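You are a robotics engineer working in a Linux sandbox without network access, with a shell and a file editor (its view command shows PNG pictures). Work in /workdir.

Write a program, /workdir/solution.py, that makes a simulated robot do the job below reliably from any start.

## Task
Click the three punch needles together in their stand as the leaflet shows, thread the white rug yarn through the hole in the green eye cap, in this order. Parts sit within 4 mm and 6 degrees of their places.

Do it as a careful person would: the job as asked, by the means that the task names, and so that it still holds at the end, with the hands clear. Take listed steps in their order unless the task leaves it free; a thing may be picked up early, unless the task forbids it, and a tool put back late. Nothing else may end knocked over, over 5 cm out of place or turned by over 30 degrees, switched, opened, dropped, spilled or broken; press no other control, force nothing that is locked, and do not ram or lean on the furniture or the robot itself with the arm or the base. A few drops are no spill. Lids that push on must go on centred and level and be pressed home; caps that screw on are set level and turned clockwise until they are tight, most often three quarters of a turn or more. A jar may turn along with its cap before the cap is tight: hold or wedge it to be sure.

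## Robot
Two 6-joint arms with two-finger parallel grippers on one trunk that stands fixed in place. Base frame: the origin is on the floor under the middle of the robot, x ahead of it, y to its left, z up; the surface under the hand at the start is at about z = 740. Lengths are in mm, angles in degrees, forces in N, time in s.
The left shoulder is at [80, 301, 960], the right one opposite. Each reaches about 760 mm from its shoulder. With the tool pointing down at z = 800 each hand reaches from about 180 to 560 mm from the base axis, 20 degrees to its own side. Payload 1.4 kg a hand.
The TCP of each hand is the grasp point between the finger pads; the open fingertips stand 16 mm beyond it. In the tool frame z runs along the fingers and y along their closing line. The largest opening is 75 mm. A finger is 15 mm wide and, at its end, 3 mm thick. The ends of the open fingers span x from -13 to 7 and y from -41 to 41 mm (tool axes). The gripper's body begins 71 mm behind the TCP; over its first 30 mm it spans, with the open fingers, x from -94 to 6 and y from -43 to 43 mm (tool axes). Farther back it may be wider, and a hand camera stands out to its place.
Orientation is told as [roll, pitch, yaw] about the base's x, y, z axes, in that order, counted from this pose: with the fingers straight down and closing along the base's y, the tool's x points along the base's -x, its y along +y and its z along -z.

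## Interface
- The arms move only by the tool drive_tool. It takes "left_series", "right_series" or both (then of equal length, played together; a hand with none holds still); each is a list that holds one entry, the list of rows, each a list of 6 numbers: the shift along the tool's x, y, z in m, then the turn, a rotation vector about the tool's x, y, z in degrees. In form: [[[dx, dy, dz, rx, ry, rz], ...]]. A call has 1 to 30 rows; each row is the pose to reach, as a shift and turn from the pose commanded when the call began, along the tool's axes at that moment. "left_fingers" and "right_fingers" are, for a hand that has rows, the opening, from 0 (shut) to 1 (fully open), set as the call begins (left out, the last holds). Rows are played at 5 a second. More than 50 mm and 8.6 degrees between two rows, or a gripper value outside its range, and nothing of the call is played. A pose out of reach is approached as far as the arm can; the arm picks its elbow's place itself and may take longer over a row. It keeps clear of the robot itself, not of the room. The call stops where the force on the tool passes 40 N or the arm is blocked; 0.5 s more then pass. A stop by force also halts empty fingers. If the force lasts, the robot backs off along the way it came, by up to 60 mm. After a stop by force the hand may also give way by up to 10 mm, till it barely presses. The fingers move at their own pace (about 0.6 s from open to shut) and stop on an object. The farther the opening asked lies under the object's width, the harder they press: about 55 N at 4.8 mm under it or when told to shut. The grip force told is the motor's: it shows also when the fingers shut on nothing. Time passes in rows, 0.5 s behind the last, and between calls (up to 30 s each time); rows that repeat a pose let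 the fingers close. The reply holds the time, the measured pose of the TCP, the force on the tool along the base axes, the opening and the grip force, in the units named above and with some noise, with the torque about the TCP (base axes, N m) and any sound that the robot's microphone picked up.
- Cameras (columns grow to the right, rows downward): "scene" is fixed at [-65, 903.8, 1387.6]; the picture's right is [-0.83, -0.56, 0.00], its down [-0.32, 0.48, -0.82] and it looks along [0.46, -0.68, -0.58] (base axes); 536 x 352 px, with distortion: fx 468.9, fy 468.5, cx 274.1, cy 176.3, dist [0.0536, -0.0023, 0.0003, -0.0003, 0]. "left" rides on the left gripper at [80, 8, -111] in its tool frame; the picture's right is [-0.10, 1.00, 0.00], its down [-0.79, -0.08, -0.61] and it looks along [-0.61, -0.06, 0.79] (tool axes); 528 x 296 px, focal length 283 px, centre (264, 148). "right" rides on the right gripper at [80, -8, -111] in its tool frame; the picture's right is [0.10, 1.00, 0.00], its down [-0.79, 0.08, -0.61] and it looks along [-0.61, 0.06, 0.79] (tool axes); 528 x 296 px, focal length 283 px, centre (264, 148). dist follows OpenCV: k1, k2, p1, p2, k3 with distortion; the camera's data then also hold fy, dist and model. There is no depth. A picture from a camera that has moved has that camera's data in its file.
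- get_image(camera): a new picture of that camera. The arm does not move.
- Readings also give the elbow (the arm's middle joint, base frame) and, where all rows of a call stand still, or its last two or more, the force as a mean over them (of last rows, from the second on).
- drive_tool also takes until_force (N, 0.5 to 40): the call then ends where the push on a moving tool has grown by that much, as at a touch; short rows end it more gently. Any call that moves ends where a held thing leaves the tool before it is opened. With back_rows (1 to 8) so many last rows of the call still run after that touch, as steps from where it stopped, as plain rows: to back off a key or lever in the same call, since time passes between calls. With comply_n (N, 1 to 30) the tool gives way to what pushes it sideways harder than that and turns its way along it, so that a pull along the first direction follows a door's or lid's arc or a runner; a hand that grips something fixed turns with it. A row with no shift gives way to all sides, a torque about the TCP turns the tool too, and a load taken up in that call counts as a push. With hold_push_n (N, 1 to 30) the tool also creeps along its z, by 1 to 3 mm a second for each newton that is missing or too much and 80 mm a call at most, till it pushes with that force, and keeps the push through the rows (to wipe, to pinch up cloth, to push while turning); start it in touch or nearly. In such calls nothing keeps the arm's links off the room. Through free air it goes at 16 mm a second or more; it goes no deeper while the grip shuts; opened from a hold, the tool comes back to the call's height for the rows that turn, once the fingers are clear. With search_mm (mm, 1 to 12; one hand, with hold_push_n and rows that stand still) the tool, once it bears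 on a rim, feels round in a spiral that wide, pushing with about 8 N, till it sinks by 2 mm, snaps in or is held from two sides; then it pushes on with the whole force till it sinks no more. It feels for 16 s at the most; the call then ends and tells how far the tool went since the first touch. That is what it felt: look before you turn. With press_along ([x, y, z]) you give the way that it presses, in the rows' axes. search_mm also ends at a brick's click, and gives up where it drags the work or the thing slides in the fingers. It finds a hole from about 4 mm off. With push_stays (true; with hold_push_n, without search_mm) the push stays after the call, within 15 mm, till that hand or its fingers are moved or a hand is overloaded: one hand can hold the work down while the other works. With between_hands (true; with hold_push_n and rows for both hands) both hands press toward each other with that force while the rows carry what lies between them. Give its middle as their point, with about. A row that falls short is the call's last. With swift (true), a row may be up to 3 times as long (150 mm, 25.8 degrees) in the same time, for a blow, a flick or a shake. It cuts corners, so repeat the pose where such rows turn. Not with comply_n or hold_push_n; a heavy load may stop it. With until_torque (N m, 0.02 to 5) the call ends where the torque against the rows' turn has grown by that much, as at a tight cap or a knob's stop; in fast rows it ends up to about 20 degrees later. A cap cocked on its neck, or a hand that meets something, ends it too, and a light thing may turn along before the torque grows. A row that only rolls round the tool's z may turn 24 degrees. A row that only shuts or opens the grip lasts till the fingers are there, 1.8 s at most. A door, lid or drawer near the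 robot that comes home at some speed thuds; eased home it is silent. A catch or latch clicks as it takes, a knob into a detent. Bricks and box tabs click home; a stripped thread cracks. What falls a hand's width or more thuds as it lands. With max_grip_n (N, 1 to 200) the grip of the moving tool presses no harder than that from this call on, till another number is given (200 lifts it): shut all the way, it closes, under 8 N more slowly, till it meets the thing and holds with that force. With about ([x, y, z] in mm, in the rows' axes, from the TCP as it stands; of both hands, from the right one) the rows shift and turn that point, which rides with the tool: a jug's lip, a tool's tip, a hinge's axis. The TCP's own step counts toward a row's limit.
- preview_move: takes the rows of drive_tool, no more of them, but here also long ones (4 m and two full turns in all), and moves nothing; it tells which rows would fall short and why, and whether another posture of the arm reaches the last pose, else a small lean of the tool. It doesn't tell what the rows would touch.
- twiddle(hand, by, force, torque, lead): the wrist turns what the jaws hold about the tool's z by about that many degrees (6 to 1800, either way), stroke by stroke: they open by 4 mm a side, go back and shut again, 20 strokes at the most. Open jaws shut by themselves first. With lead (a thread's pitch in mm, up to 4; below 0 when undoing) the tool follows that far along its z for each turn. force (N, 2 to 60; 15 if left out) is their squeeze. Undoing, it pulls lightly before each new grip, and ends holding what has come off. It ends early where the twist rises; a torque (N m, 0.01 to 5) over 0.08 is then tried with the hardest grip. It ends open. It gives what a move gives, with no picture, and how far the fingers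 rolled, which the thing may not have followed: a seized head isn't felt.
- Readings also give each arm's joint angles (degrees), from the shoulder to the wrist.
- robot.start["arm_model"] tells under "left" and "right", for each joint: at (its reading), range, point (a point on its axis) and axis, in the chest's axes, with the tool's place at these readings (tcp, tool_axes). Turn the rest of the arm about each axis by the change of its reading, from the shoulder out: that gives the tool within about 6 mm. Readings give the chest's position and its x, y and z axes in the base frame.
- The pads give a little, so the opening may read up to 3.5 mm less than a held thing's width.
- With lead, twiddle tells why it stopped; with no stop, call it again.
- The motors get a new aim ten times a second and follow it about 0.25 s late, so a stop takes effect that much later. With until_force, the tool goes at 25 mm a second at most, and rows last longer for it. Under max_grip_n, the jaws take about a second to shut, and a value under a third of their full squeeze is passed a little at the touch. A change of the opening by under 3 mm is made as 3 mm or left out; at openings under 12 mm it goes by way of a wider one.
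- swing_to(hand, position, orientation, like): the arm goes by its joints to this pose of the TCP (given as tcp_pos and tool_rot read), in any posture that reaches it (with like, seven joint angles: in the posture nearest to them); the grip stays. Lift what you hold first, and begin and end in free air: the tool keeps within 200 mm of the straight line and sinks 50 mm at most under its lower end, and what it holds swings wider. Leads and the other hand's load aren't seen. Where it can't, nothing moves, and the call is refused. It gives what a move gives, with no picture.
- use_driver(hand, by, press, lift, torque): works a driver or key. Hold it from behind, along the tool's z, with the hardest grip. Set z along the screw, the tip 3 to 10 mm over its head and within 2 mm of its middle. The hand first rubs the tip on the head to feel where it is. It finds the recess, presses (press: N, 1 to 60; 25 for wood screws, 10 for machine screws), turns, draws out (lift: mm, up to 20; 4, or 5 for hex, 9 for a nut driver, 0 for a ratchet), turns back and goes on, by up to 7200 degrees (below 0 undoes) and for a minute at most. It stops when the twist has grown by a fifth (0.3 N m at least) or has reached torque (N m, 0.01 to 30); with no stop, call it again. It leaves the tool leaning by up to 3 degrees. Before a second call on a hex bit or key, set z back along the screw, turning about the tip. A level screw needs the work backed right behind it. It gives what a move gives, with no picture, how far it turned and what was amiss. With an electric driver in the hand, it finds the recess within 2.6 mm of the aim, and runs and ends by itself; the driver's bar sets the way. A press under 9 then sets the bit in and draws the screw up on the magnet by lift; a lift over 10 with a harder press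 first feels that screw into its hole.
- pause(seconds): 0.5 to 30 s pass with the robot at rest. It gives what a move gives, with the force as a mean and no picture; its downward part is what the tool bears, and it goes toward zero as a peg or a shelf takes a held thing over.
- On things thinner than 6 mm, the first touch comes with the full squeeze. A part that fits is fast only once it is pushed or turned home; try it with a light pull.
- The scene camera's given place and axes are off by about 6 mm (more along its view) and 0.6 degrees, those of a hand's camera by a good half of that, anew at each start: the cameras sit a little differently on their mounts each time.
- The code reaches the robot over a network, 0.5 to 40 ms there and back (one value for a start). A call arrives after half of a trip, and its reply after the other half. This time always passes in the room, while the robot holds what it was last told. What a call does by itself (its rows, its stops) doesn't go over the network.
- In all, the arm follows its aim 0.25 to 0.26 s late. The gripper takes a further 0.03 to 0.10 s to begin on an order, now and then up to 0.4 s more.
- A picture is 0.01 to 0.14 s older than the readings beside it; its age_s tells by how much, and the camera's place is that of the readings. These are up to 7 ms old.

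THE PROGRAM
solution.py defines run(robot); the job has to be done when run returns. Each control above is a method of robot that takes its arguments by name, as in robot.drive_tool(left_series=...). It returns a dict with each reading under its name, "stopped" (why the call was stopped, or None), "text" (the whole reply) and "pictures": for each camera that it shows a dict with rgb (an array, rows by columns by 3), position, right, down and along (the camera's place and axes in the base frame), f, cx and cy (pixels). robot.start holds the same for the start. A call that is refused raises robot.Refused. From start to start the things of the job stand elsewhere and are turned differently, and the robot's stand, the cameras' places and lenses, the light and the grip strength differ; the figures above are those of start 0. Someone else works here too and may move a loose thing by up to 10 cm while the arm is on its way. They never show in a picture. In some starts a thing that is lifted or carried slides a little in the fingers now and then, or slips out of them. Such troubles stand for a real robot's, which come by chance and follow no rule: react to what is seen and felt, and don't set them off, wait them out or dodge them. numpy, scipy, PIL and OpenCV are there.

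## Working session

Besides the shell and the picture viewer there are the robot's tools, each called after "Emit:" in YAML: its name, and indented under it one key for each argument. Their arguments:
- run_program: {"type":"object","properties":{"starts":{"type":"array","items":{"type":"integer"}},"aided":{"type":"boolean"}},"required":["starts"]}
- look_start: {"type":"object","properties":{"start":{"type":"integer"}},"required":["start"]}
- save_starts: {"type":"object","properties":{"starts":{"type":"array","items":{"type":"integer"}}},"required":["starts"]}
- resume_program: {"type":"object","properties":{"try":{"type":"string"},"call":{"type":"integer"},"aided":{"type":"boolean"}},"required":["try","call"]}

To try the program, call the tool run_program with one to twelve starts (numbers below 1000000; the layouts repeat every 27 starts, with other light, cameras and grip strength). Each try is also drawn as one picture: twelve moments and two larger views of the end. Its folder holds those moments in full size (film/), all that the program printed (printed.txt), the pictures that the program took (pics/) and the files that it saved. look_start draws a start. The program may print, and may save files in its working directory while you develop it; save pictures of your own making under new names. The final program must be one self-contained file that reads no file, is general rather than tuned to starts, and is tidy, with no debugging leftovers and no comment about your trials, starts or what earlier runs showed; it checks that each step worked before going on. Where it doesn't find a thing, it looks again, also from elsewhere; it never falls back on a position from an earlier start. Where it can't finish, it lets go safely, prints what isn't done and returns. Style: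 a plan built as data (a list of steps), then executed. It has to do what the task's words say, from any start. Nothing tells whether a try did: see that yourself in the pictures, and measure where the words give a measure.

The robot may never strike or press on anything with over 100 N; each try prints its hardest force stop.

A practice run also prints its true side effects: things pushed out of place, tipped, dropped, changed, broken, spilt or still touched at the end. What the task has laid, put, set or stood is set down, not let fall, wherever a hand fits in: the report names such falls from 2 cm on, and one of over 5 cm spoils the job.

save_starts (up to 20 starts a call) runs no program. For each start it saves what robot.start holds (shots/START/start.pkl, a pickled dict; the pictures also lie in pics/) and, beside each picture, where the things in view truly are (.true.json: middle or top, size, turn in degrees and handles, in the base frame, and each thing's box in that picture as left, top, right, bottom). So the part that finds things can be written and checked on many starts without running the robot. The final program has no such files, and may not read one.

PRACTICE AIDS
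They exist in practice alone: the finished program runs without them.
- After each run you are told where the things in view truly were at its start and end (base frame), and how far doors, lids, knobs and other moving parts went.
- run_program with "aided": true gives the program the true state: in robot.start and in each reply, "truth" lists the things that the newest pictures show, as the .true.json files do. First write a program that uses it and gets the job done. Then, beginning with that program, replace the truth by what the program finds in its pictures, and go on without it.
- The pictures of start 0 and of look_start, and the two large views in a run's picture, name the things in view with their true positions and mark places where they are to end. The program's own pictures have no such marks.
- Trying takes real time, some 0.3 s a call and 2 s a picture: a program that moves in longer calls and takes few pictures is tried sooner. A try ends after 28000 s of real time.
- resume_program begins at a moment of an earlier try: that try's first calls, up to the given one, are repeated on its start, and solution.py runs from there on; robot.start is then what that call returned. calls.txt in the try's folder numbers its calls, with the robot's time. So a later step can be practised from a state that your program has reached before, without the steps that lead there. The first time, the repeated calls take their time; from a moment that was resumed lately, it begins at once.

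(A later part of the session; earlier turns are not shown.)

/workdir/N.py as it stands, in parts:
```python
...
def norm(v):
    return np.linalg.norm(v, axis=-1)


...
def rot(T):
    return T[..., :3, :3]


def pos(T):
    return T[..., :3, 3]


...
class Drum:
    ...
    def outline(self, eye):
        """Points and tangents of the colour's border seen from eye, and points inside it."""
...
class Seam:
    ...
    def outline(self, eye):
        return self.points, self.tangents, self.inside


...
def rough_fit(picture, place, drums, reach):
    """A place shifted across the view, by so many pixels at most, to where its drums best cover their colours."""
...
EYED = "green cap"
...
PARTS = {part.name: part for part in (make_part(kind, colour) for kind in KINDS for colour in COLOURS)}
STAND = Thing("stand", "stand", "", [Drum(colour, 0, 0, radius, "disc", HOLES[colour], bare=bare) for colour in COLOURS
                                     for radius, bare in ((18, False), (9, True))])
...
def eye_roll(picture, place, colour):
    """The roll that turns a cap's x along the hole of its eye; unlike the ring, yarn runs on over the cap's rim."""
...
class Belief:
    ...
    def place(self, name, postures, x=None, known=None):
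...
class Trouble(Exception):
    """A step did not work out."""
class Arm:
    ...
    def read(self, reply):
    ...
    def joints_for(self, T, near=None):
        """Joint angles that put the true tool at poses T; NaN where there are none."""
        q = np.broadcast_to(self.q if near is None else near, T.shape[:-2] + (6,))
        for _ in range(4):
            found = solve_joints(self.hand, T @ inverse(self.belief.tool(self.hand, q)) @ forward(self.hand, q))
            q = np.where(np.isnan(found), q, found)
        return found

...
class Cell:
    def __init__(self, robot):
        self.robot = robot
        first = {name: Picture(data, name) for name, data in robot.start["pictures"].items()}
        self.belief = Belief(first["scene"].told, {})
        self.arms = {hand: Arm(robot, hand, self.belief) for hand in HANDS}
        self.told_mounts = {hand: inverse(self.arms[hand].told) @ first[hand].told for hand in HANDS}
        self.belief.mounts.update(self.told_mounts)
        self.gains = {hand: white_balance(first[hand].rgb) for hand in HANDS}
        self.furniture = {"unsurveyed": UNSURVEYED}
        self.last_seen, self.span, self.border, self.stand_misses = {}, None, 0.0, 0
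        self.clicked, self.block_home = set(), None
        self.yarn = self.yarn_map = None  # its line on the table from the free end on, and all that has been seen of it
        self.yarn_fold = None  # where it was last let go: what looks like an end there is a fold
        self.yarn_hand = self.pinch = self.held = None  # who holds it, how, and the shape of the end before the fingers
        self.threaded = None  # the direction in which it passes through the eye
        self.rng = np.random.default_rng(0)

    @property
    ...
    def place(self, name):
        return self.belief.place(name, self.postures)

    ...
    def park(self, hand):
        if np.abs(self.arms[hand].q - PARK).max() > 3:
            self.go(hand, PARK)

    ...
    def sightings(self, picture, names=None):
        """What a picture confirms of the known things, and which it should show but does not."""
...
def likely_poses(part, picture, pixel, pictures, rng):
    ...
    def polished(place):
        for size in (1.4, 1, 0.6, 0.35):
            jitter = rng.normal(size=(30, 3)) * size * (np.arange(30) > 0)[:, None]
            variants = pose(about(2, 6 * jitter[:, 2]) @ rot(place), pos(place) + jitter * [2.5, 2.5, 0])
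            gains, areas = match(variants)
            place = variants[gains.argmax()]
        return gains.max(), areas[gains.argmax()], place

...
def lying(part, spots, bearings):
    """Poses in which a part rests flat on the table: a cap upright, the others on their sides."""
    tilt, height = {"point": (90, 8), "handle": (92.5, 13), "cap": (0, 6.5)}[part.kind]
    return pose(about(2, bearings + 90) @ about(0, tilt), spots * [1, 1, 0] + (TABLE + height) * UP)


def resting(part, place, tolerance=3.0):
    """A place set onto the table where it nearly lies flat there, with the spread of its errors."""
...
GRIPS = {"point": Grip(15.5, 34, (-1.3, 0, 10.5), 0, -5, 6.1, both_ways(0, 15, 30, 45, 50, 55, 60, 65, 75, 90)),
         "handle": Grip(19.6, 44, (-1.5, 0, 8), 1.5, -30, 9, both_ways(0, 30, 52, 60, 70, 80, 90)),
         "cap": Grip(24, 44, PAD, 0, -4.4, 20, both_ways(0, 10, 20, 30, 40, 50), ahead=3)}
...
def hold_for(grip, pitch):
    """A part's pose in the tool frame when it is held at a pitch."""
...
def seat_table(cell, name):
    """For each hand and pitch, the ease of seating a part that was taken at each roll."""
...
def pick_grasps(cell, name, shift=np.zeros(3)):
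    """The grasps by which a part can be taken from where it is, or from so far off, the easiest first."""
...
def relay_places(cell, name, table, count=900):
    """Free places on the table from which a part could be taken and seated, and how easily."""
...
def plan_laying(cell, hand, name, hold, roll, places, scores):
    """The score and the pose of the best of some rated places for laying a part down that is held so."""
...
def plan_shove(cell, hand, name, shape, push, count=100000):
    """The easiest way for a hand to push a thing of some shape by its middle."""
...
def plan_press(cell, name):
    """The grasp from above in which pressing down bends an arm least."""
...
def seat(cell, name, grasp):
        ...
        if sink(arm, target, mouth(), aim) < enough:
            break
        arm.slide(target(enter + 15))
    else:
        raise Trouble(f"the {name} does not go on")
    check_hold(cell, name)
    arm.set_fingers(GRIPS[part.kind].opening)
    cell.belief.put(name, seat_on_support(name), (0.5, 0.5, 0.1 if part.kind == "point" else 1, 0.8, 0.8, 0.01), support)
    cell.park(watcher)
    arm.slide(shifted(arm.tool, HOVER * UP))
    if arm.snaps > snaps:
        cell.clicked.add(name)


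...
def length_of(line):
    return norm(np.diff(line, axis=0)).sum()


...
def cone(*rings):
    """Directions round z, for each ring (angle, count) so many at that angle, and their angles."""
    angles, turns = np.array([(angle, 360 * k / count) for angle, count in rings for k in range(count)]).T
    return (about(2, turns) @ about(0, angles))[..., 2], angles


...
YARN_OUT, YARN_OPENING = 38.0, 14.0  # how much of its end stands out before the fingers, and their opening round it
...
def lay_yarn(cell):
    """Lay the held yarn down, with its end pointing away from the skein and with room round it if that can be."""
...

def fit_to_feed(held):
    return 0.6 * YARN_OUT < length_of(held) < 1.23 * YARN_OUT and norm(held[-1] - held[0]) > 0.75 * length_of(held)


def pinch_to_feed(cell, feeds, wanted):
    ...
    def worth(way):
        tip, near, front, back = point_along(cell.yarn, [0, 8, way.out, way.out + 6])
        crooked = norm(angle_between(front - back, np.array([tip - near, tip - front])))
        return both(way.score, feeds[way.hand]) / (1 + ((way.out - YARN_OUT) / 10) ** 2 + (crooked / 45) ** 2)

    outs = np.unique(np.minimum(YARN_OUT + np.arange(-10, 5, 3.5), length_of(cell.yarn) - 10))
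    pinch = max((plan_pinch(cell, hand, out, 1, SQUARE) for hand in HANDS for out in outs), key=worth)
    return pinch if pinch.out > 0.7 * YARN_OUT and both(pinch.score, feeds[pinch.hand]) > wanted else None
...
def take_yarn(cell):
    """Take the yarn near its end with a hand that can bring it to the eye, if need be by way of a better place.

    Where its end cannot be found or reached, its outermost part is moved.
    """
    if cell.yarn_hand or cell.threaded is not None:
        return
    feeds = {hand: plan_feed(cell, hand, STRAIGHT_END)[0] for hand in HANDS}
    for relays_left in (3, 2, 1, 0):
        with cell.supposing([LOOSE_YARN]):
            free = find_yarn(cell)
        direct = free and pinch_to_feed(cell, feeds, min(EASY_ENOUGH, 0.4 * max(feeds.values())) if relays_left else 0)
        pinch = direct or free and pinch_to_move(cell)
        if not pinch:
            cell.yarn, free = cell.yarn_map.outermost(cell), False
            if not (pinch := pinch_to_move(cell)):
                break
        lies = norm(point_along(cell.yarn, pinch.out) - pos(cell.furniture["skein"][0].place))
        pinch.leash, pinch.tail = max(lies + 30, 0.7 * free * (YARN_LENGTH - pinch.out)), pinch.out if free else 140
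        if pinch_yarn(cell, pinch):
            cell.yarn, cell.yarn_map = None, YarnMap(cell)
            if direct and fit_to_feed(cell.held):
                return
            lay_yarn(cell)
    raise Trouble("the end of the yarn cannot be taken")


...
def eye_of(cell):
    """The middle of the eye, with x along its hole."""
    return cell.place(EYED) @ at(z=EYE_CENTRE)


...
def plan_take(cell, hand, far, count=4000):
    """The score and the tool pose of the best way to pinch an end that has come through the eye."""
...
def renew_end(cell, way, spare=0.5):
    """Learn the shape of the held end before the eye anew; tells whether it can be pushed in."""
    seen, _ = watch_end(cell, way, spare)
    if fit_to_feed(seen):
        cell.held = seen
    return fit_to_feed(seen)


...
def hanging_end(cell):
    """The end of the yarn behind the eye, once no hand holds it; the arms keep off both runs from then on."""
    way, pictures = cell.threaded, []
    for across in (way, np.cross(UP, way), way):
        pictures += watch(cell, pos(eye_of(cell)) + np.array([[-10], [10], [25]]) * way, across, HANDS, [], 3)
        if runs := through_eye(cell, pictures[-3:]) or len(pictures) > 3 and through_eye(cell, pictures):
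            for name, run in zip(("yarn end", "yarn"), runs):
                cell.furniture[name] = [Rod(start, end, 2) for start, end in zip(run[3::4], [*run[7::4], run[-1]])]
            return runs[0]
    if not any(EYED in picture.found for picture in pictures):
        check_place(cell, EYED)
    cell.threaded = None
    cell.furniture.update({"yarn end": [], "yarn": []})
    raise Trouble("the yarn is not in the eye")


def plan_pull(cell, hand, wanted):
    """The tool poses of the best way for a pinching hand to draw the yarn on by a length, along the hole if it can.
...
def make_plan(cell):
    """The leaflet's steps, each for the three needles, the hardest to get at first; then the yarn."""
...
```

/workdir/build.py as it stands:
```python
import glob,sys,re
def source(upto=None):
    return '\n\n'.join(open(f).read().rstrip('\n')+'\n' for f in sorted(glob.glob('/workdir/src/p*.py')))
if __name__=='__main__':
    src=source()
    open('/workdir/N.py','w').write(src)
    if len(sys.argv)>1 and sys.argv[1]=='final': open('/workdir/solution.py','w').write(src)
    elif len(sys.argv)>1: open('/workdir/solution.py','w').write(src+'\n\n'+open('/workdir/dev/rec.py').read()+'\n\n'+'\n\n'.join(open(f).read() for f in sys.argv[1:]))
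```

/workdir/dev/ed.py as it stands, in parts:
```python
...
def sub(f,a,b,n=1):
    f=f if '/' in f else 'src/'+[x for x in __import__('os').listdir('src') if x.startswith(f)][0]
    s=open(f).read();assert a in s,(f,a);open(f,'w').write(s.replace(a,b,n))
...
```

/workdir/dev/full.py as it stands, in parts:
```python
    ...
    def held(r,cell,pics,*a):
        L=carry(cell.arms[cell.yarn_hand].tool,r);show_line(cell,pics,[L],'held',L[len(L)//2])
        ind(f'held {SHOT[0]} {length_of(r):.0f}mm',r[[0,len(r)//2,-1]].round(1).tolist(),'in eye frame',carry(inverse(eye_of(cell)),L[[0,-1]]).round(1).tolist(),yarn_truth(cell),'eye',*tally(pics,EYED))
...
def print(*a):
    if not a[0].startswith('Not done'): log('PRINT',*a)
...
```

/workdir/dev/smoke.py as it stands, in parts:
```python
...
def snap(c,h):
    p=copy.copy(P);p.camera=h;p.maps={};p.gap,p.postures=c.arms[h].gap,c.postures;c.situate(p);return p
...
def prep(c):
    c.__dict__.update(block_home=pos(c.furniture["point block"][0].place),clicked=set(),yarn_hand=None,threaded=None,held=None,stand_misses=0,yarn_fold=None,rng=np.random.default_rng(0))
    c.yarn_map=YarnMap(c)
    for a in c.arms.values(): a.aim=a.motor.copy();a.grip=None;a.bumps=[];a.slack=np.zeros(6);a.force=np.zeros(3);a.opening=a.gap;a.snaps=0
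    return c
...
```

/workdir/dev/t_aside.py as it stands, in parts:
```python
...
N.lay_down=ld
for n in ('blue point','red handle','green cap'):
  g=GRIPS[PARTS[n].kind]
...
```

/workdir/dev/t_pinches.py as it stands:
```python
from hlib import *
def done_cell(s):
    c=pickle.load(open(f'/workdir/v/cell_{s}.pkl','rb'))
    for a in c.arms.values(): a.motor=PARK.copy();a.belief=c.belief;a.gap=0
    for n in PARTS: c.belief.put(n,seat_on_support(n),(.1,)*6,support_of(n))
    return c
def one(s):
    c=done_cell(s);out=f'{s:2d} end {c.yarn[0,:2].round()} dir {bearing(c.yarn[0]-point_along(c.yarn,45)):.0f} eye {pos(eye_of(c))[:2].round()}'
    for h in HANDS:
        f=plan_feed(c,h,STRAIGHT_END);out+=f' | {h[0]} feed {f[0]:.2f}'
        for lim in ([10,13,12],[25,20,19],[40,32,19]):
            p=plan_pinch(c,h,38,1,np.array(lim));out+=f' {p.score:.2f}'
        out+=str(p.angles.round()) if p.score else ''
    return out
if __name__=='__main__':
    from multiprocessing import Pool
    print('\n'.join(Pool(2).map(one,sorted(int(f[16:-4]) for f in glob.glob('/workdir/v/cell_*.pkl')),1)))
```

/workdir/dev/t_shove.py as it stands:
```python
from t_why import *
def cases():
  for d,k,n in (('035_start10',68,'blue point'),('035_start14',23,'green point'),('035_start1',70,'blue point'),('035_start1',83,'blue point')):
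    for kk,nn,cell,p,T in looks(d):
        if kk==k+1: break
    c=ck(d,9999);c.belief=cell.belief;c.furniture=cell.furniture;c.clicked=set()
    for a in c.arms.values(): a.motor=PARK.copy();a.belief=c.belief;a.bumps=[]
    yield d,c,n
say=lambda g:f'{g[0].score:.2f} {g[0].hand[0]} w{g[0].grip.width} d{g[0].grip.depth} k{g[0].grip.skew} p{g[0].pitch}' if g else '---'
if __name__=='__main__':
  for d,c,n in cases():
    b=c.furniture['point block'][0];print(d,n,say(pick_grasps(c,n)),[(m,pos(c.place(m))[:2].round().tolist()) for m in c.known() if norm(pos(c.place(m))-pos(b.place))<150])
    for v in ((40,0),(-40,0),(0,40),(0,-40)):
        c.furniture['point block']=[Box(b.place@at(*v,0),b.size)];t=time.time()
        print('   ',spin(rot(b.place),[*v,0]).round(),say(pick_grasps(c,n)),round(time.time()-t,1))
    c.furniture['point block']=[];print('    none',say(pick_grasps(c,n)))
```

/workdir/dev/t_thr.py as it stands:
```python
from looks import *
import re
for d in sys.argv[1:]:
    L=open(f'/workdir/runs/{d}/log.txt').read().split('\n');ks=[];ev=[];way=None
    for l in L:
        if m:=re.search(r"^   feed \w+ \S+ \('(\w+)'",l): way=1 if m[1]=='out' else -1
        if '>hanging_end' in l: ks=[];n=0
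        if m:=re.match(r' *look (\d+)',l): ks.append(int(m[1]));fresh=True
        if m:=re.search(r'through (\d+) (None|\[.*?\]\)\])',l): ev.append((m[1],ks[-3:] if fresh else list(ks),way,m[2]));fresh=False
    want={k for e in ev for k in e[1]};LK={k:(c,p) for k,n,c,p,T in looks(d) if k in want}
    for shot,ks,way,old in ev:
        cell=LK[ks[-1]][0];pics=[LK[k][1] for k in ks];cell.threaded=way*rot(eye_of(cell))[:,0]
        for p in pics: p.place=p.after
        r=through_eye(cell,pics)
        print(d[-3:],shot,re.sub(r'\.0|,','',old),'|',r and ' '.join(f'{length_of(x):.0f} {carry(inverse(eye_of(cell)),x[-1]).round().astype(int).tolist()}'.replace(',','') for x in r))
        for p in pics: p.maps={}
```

```bash
cd /workdir; cat src/p8_a*; cat dev/smoke.py | head -70
```

```text
# ---------------------------------------------------------------- the furniture, seen in plan

PLAN_STEP, PLAN_CORNER = 2.5, np.array([180.0, -520.0])
PLAN = np.stack(np.meshgrid(np.arange(PLAN_CORNER[0], 960, PLAN_STEP), np.arange(PLAN_CORNER[1], 760, PLAN_STEP)), -1)
INLAND = np.all((PLAN > [280, -300]) & (PLAN < [760, 590]), -1)  # clear of the edges of the table
REST_SIZE, PEG_TOP, PEG_SPACING = np.array([160.0, 60.0, 10.0]), 21.0, 50.0
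SKEIN_SIZE = np.array([147.0, 78.0, 70.0])
LEAFLET_WIDTH, LEAFLET_LENGTH, LEAFLET_LEAN = 420.0, 328.0, 36.0


def plan_points(height):
    return np.concatenate([PLAN, np.full(PLAN.shape[:2] + (1,), height)], -1)


def in_plan(picture, image, height, shapes=()):
    """An image of a picture laid onto a level, and how much each cell of it counts."""
    points = plan_points(height)
    coarse = points[1::3, 1::3]
    seen = picture.shows(coarse, 3)
    seen[seen] = ~hidden_by(shapes, pos(picture.place), coarse[seen])
    way = pos(picture.place) - coarse
    weight = cv2.erode(seen.astype(np.float32), np.ones((3, 3))) * np.clip(350 * way[..., 2] / norm(way) ** 2, 0, 1) ** 3
    return lookup(image, picture.project(points)), cv2.resize(weight.astype(np.float32), PLAN.shape[1::-1])


def paleness(picture):
    """From 0 for wood to 1 for what is white or grey."""
    rgb = cv2.GaussianBlur(picture.rgb, (0, 0), 1.0)
    warmth = (rgb[..., 0] - rgb[..., 2]) / (rgb.max(-1) + 25)
    wood = np.percentile(warmth[rgb.max(-1) > 90], 80)
    return np.clip(2.2 - 3 * warmth / max(wood, 0.25), 0, 1) * np.clip(rgb.max(-1) / 30 - 2, 0, 1)


def pale_plan(pictures, height):
    """From -1 where some picture shows wood to 1 where all show something pale; 0 where none shows anything."""
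    total = weights = 0
    for picture in pictures:
        pale, weight = in_plan(picture, paleness(picture), height)
        weight = weight * (2.5 - 1.5 * pale)
        total, weights = total + weight * (2 * pale - 1), weights + weight
    return total / (weights + 0.02)


def edge_plan(pictures, height, shapes):
    """Where the pictures agree on edges at a level, by their doubled angle, and on dark dots."""
    total = weights = 0
    for picture in pictures:
        shade, weight = in_plan(picture, np.log(picture.rgb[..., 1] + 15), height, shapes)
        gx, gy = (cv2.Sobel(shade, cv2.CV_32F, k, 1 - k, scale=1 / 4) for k in (1, 0))
        power = gx**2 + gy**2 + 0.15**2
        dots = np.clip(cv2.morphologyEx(shade, cv2.MORPH_BLACKHAT, np.ones((5, 5))), 0, 1)
        total = total + weight[..., None] * np.dstack([(gx**2 - gy**2) / power, 2 * gx * gy / power, dots])
        weights = weights + weight[..., None]
    return cv2.GaussianBlur(total / (weights + 0.15), (0, 0), 0.7)


def polish(score, start, sizes, rng):
    """Climb from start to better values by random steps; score rates many values at once."""
    best = np.array(start, float)
    for scale in (1, 0.7, 0.5, 0.3, 0.2):
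        trials = best + rng.normal(size=(40, len(best))) * sizes * scale * (np.arange(40) > 0)[:, None]
        best = trials[score(trials).argmax()]
    return best


def match_plan(maps, points, weights, yaws, rng, allowed=True):
    """The level pose at which a pattern of points, with weights(yaw) for each map, fits best."""
    reach = int(norm(points).max() / PLAN_STEP) + 2
    best = (-math.inf,)
    for yaw in yaws:
        kernel = np.zeros((2 * reach + 1, 2 * reach + 1, maps.shape[2]), np.float32)
        columns, rows = np.round(points @ about(2, yaw)[:2, :2].T / PLAN_STEP).astype(int).T + reach
        np.add.at(kernel, (rows, columns), weights(yaw))
        fit = sum(cv2.filter2D(maps[..., k], -1, kernel[..., k], borderType=cv2.BORDER_CONSTANT)
                  for k in range(maps.shape[2])) * allowed
        best = max(best, (fit.max(), *PLAN.reshape(-1, 2)[fit.argmax()], yaw))

    def score(trials):
        spots = points @ np.swapaxes(about(2, trials[:, 2])[:, :2, :2], 1, 2) + trials[:, None, :2]
        values = lookup(maps, (spots - PLAN_CORNER) / PLAN_STEP).reshape(len(trials), len(points), -1)
        return np.sum(values * weights(best[3]), (1, 2))

    x, y, yaw = polish(score, best[1:], [2, 2, 1.5], rng)
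    return pose(about(2, yaw), [x, y, TABLE])


def spot_leaflet(pictures, rng):
    """The middle of the leaflet's foot, with x pointing behind it: pale inside its corners, wood outside."""
    across, back = (grid.ravel() for grid in np.meshgrid(np.arange(-235.0, 236, 5), np.arange(-27.5, 30, 5)))
    inside = (back > 0) & (np.abs(across) < LEAFLET_WIDTH / 2)
    weight = np.where(inside, 1, -1) * np.where(np.abs(np.abs(across) - LEAFLET_WIDTH / 2) < 26, 3, 1) / (8 + np.abs(back))
    return match_plan(pale_plan(pictures, TABLE)[..., None], np.column_stack([back, across]),
                      lambda yaw: weight[:, None] / np.abs(weight).sum(), range(-60, 61, 3), rng, PLAN[..., 0] > 450)


def leaflet_shapes(foot):
    sheet = foot @ pose(about(1, LEAFLET_LEAN), np.zeros(3))
    return [Box(sheet @ at(15, 0, LEAFLET_LENGTH / 2), np.array([36, LEAFLET_WIDTH + 16, LEAFLET_LENGTH + 12])),
            Box(foot @ at(205, 0, 0), np.array([400, LEAFLET_WIDTH + 16, 40]))]


def mark_border(cell, spots):
    """Other people's things stand farther left than any spot where one of the job has been: low at first, then higher."""
    cell.border = max(cell.border, *np.array(spots)[:, 1])
    cell.furniture["beyond"] = [Box(at(650, cell.border + gap + 200, TABLE), np.array([600, 400, 2 * height]))
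                                for gap, height in ((62, 56), (110, 110))]


def spot_board(pictures, size, dotted, shapes, rng):
    """A wooden board by the edges of its top and the row of dots on it."""
    sides = [(np.linspace(-length / 2, length / 2, int(length / 3)), side * width / 2, k)
             for k, (length, width) in enumerate((size[:2], size[1::-1])) for side in (-1, 1)]
    rim = np.array([((a, b), (b, a))[k] + (90 * (1 - k),) for run, b, k in sides for a in run])
    dots = np.array([(x, 0) for x in (-PEG_SPACING, 0, PEG_SPACING)])

    def weights(yaw):
        edges = heading(2 * (rim[:, 2] + yaw)) * (1 + (rim[:, 2:] == 0))
        return np.vstack([edges / np.sum(norm(edges)), np.tile([0, 0, dotted / 3], (3, 1))])

    allowed = INLAND & (np.min([shape.distance(plan_points(TABLE + 5)) for shape in shapes], 0) > 15)
    maps = edge_plan(pictures, TABLE + size[2], shapes)
    return match_plan(maps, np.vstack([rim[:, :2], dots]), weights, range(0, 180, 3), rng, allowed)


def spot_skein(pictures, shapes, rng):
    """The skein by its plan at half its height: pale inside, wood round it."""
    pale = np.minimum(pale_plan(pictures, TABLE + 35), pale_plan(pictures, TABLE + 50))
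    length, width, _ = SKEIN_SIZE
    points = np.array(list(itertools.product(np.arange(-100.0, 101, 5), repeat=2)))
    out = np.hypot(np.maximum(np.abs(points[:, 0]) - (length - width) / 2, 0), points[:, 1]) - width / 2
    inside, outside = points[out < -3], points[(out > 5) & (out < 25)]
    weights = np.concatenate([np.full((len(some), 1), sign / len(some)) for some, sign in ((inside, 0.5), (outside, -0.5))])
    allowed = np.min([shape.distance(plan_points(TABLE + 35)) for shape in shapes], 0) > 25
    return match_plan(pale[..., None], np.vstack([inside, outside]), lambda yaw: weights, range(0, 180, 10), rng, allowed)


def spot_block(pictures, shapes, rng):
    return Box(spot_board(pictures, BLOCK_SIZE, 1.0, shapes, rng) @ at(z=BLOCK_SIZE[2] / 2), BLOCK_SIZE + [2, 2, 0])


def spot_furniture(cell, pictures):
    """Find what the arms must keep off."""
    leaflet = leaflet_shapes(spot_leaflet(pictures, cell.rng))
    solid = [cell.shape("stand"), *leaflet]
    skein = Box(spot_skein(pictures, solid, cell.rng) @ at(z=SKEIN_SIZE[2] / 2), SKEIN_SIZE + 6)
    block = spot_block(pictures, [*solid, skein], cell.rng)
    rest = spot_board(pictures, REST_SIZE, 0.0, [*solid, skein, block], cell.rng)
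    pegs = [Rod(carry(rest, [x, 0, 0]), carry(rest, [x, 0, PEG_TOP - 5]), 6) for x in (-PEG_SPACING, 0, PEG_SPACING)]
    return {"leaflet": leaflet, "skein": [skein], "point block": [block],
            "handle rest": [Box(rest @ at(z=REST_SIZE[2] / 2), REST_SIZE + [2, 2, 0]), *pegs]}
from t_pinches import *
import t_shove,N,copy
for k,n,c0,P,T in looks('037_start26'): break
def send(a,aims,**o):
    a.aim=aims[-1].copy();a.motor=a.aim-np.clip(a.aim-a.motor,-DEAD_BAND,DEAD_BAND);a.force=np.zeros(3);a.snaps+=1
    for k,v in o.items():
        if k.endswith('fingers'): a.gap=v*75 if v or a.grip is None else a.grip.width
def snap(c,h):
    p=copy.copy(P);p.camera=h;p.maps={};p.gap,p.postures=c.arms[h].gap,c.postures;c.situate(p);return p
def look(c,h,new_hold=False):
    p=snap(c,h);p.found={n:0 for n in c.known()};p.missed=[];return p
Arm.send=send;Cell.look=look
fy=N.find_yarn
N.find_yarn=lambda c:True;N.locate=lambda c,n:None;N.read_eye=lambda *a:True
le=N.level_end;N.level_end=lambda c,p:(le(c,p),STRAIGHT_END)[1];he=N.held_end;N.held_end=lambda c,p,e,m:(he(c,p,e,m),STRAIGHT_END)[1]
te=N.through_eye;CNT=[0]
def through(c,p):
    te(c,p);CNT[0]+=1;e=pos(eye_of(c));return [e+np.arange(0,36+30*(CNT[0]>1),2)[:,None]*c.threaded,e-np.arange(0,60,2)[:,None]*unit(c.threaded+UP)]
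N.through_eye=through
def prep(c):
    c.__dict__.update(block_home=pos(c.furniture["point block"][0].place),clicked=set(),yarn_hand=None,threaded=None,held=None,stand_misses=0,yarn_fold=None,rng=np.random.default_rng(0))
    c.yarn_map=YarnMap(c)
    for a in c.arms.values(): a.aim=a.motor.copy();a.grip=None;a.bumps=[];a.slack=np.zeros(6);a.force=np.zeros(3);a.opening=a.gap;a.snaps=0
    return c
if __name__=='__main__':
    c=prep(done_cell(int(sys.argv[1])));t=time.time()
    take_yarn(c);print(c.pinch,time.time()-t)
    lay_yarn(c);print(c.yarn[0],time.time()-t)
    take_yarn(c);print(c.pinch,time.time()-t)
    feed_yarn(c);print(c.threaded,time.time()-t)
    draw_yarn(c);print(c.threaded,time.time()-t)
    check_yarn(c);recover(c)
    try: print(fy(c),time.time()-t);c.yarn_map.outermost(c)
    except Trouble as e: print(e)
```

```bash
cd /workdir; export OMP_NUM_THREADS=1 OPENBLAS_NUM_THREADS=1; python3 - <<'E'
import sys,re
sys.path.insert(0,'/workdir/dev')
from ed import *
f='/workdir/src/p8_a_furniture.py';s=open(f).read();s=re.sub(r'\btrials\b','variants',s);open(f,'w').write(s)
sub('p7','''        self.threaded = None  # the direction in which it passes through the eye
''','''        self.threaded = None  # the direction in which it passes through the eye
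        self.extra_out = 0.0  # so much more of its end is to stand out before the fingers
''')
sub('pc','''def fit_to_feed(held):
    return 0.6 * YARN_OUT < length_of(held) < 1.23 * YARN_OUT and norm(held[-1] - held[0]) > 0.75 * length_of(held)
''','''def fit_to_feed(cell, held):
    length = length_of(held)
    return 0.6 * YARN_OUT < length < 1.23 * YARN_OUT + cell.extra_out and norm(held[-1] - held[0]) > 0.75 * length
''')
sub('pc','''((way.out - YARN_OUT) / 10) ** 2 + (crooked / 45) ** 2)

    outs = np.unique(np.minimum(YARN_OUT + np.arange(-10, 5, 3.5), length_of(cell.yarn) - 10))
''','''((way.out - best_out) / 10) ** 2 + (crooked / 45) ** 2)

    best_out = YARN_OUT + cell.extra_out
    outs = np.unique(np.minimum(best_out + np.arange(-10, 5, 3.5), length_of(cell.yarn) - 10))
''')
sub('pc','fit_to_feed(cell.held)','fit_to_feed(cell, cell.held)')
sub('pc','''    if fit_to_feed(seen):
        cell.held = seen
    return fit_to_feed(seen)
''','''    if fit := fit_to_feed(cell, seen):
        cell.held = seen
    return fit
''')
sub('pc','''    cell.park(watcher)
    lay_yarn(cell)
    raise Trouble("the yarn does not go into the eye")''','''    cell.park(watcher)
    lay_yarn(cell)
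    cell.extra_out /= 2
    raise Trouble("the yarn does not go into the eye")''')
sub('pc','''    cell.threaded = None
    cell.furniture.update(''','''    cell.threaded, cell.extra_out = None, min(cell.extra_out + 6, 11)  # a longer end slides back less easily
    cell.furniture.update(''')
E
sed -i 's/yarn_fold=None,rng/yarn_fold=None,extra_out=6.0,rng/' dev/smoke.py; grep -n "fit_to_feed" dev/full.py; python3 build.py; cd dev; (timeout 200 python3 smoke.py 2 > /tmp/s2.txt 2>&1 &) ; timeout 200 python3 t_thr.py 043_start138 2>&1 | tail -4; sleep 45; cat /tmp/s2.txt
```

```text
138 268 [(68 [-18 -17 -56]) (70 [35 9 -57])] | 68 [-18 -16 -56] 70 [36 9 -56]
138 281 [(70 [-15 -6 -60]) (70 [35 9 -55])] | 70 [-15 -6 -59] 70 [35 9 -57]
```

```bash
cd /workdir; export OMP_NUM_THREADS=1 OPENBLAS_NUM_THREADS=1; sleep 10; cat /tmp/s2.txt; cat > dev/t_same.py <<'E'
# the reformatted functions give what the earlier ones gave
from smoke import *
import glob,types
src='\n\n'.join(open(f).read() for f in sorted(glob.glob('/workdir/src_c18/p*.py')))
O=types.ModuleType('O');sys.modules['O']=O;exec(src,O.__dict__)
print('cone',[np.abs(a-b).max() for a,b in zip(O.cone((0,1),(9,6),(24,6)),N.cone((0,1),(9,6),(24,6)))])
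c=prep(done_cell(2));c.threaded=rot(eye_of(c))[:,0]
def same(name,f):
    r=[]
    for M in (O,N):
        c.rng=np.random.default_rng(1);r.append(f(M))
    print(name,str(r[0])==str(r[1]),str(r[1])[:80].replace('\n',' '))
same('press',lambda M:(lambda g:(g.hand,g.pitch,g.roll,round(g.score,9)))(M.plan_press(c,'red cap')))
s,t=plan_take(c,'left',pos(eye_of(c))+np.arange(0,36,2)[:,None]*c.threaded);a=c.arms['left'];a.motor=a.joints_for(t)
same('pull',lambda M:M.plan_pull(c,'left',85).round(6))
same('table',lambda M:M.seat_table(c,'red cap'))
same('grasps',lambda M:[(g.hand,g.pitch,g.roll,g.score) for g in M.pick_grasps(c,'red cap')[:9]])
tb=seat_table(c,'red cap');same('relay',lambda M:M.relay_places(c,'red cap',tb)[1].sum())
rp=relay_places(c,'red cap',tb);same('laying',lambda M:M.plan_laying(c,'left','red cap',hold_for(GRIPS['cap'],20),0,*rp))
same('shove',lambda M:M.plan_shove(c,'left','point block',c.furniture['point block'][0],np.array([0,30.,0])).score)
p=snap(c,'left');same('roll',lambda M:M.eye_roll(p,c.place(EYED),'green'))
same('rough',lambda M:M.rough_fit(p,c.place('stand'),STAND.drums,9))
same('rest',lambda M:M.resting(PARTS['red handle'],lying(PARTS['red handle'],np.array([400.,0,0]),20)))
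same('outline',lambda M:M.PARTS['red cap'].drums[0].outline(np.array([100,20,150.])))
print(c.sightings(p)[1],[s.words for s in make_plan(c)][3:11])
E
cd dev; timeout 280 python3 t_same.py 2>&1 | tail -20
```

```text
Pinch(hand='right', out=np.float64(44.5), side=1, angles=array([-2.88, -8.22,  3.13]), score=np.float64(0.7054698963264436), leash=np.float64(458.84999999999997), tail=np.float64(44.5)) 4.182145118713379
[359.88   5.23 741.5 ] 6.754980802536011
Pinch(hand='left', out=np.float64(44.5), side=1, angles=array([-0.64, -3.47,  0.15]), score=np.float64(0.974847110116464), leash=np.float64(458.84999999999997), tail=np.float64(36.0)) 11.397978067398071
[-1.    0.02 -0.  ] 28.397372245788574
[-1.    0.02 -0.  ] 45.756797313690186
True 61.54711365699768
cone [np.float64(0.0), np.float64(0.0)]
press True ('left', 10, np.float64(320.0), np.float64(0.290839923))
pull True [[[ -0.85   0.14   0.5  644.81]   [ -0.37   0.52  -0.77 103.34]   [ -0.37  -0.84
table True {('left', -50): array([ 0.  ,  0.  ,  0.02,  0.67,  0.81,  0.43,  0.  ,  0.51,  
grasps True [('left', np.int64(20), np.float64(30.0), np.float64(0.8665714877236415)), ('lef
relay True 786.1595773381714
laying True (np.float64(1.1633624091922108), array([[ -0.36,   0.93,   0.  , 409.5 ],       
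shove True 1.0
roll True -21.0
rough True [[  1.     0.02  -0.   478.67]  [ -0.02   1.    -0.    80.06]  [  0.     0.     
rest True (array([[ -0.34,   0.04,   0.94, 400.  ],        [  0.94,   0.01,   0.34,   0.  
outline True (array([[-11.55,  -3.6 ,   5.2 ],        [-10.55,  -5.92,   5.2 ],        [ -9.0
['green handle', 'green cap'] ['put the red point in its place', 'lay the blue handle handy', 'lay the red handle handy', 'lay the green cap handy', 'lay the blue cap handy', 'lay the red cap handy', 'put the green handle in its place', 'click the green handle home']
```

```bash
cd /workdir; cp -r src src_c19; python3 build.py final; python3 -c "
import ast;s=open('solution.py').read();ast.parse(s);print(len(s.split('\n')),'lines', 'truth' in s, 'open(' in s, 'pickle' in s)"; cp solution.py final_045.py
```

```text
3623 lines False False False
```

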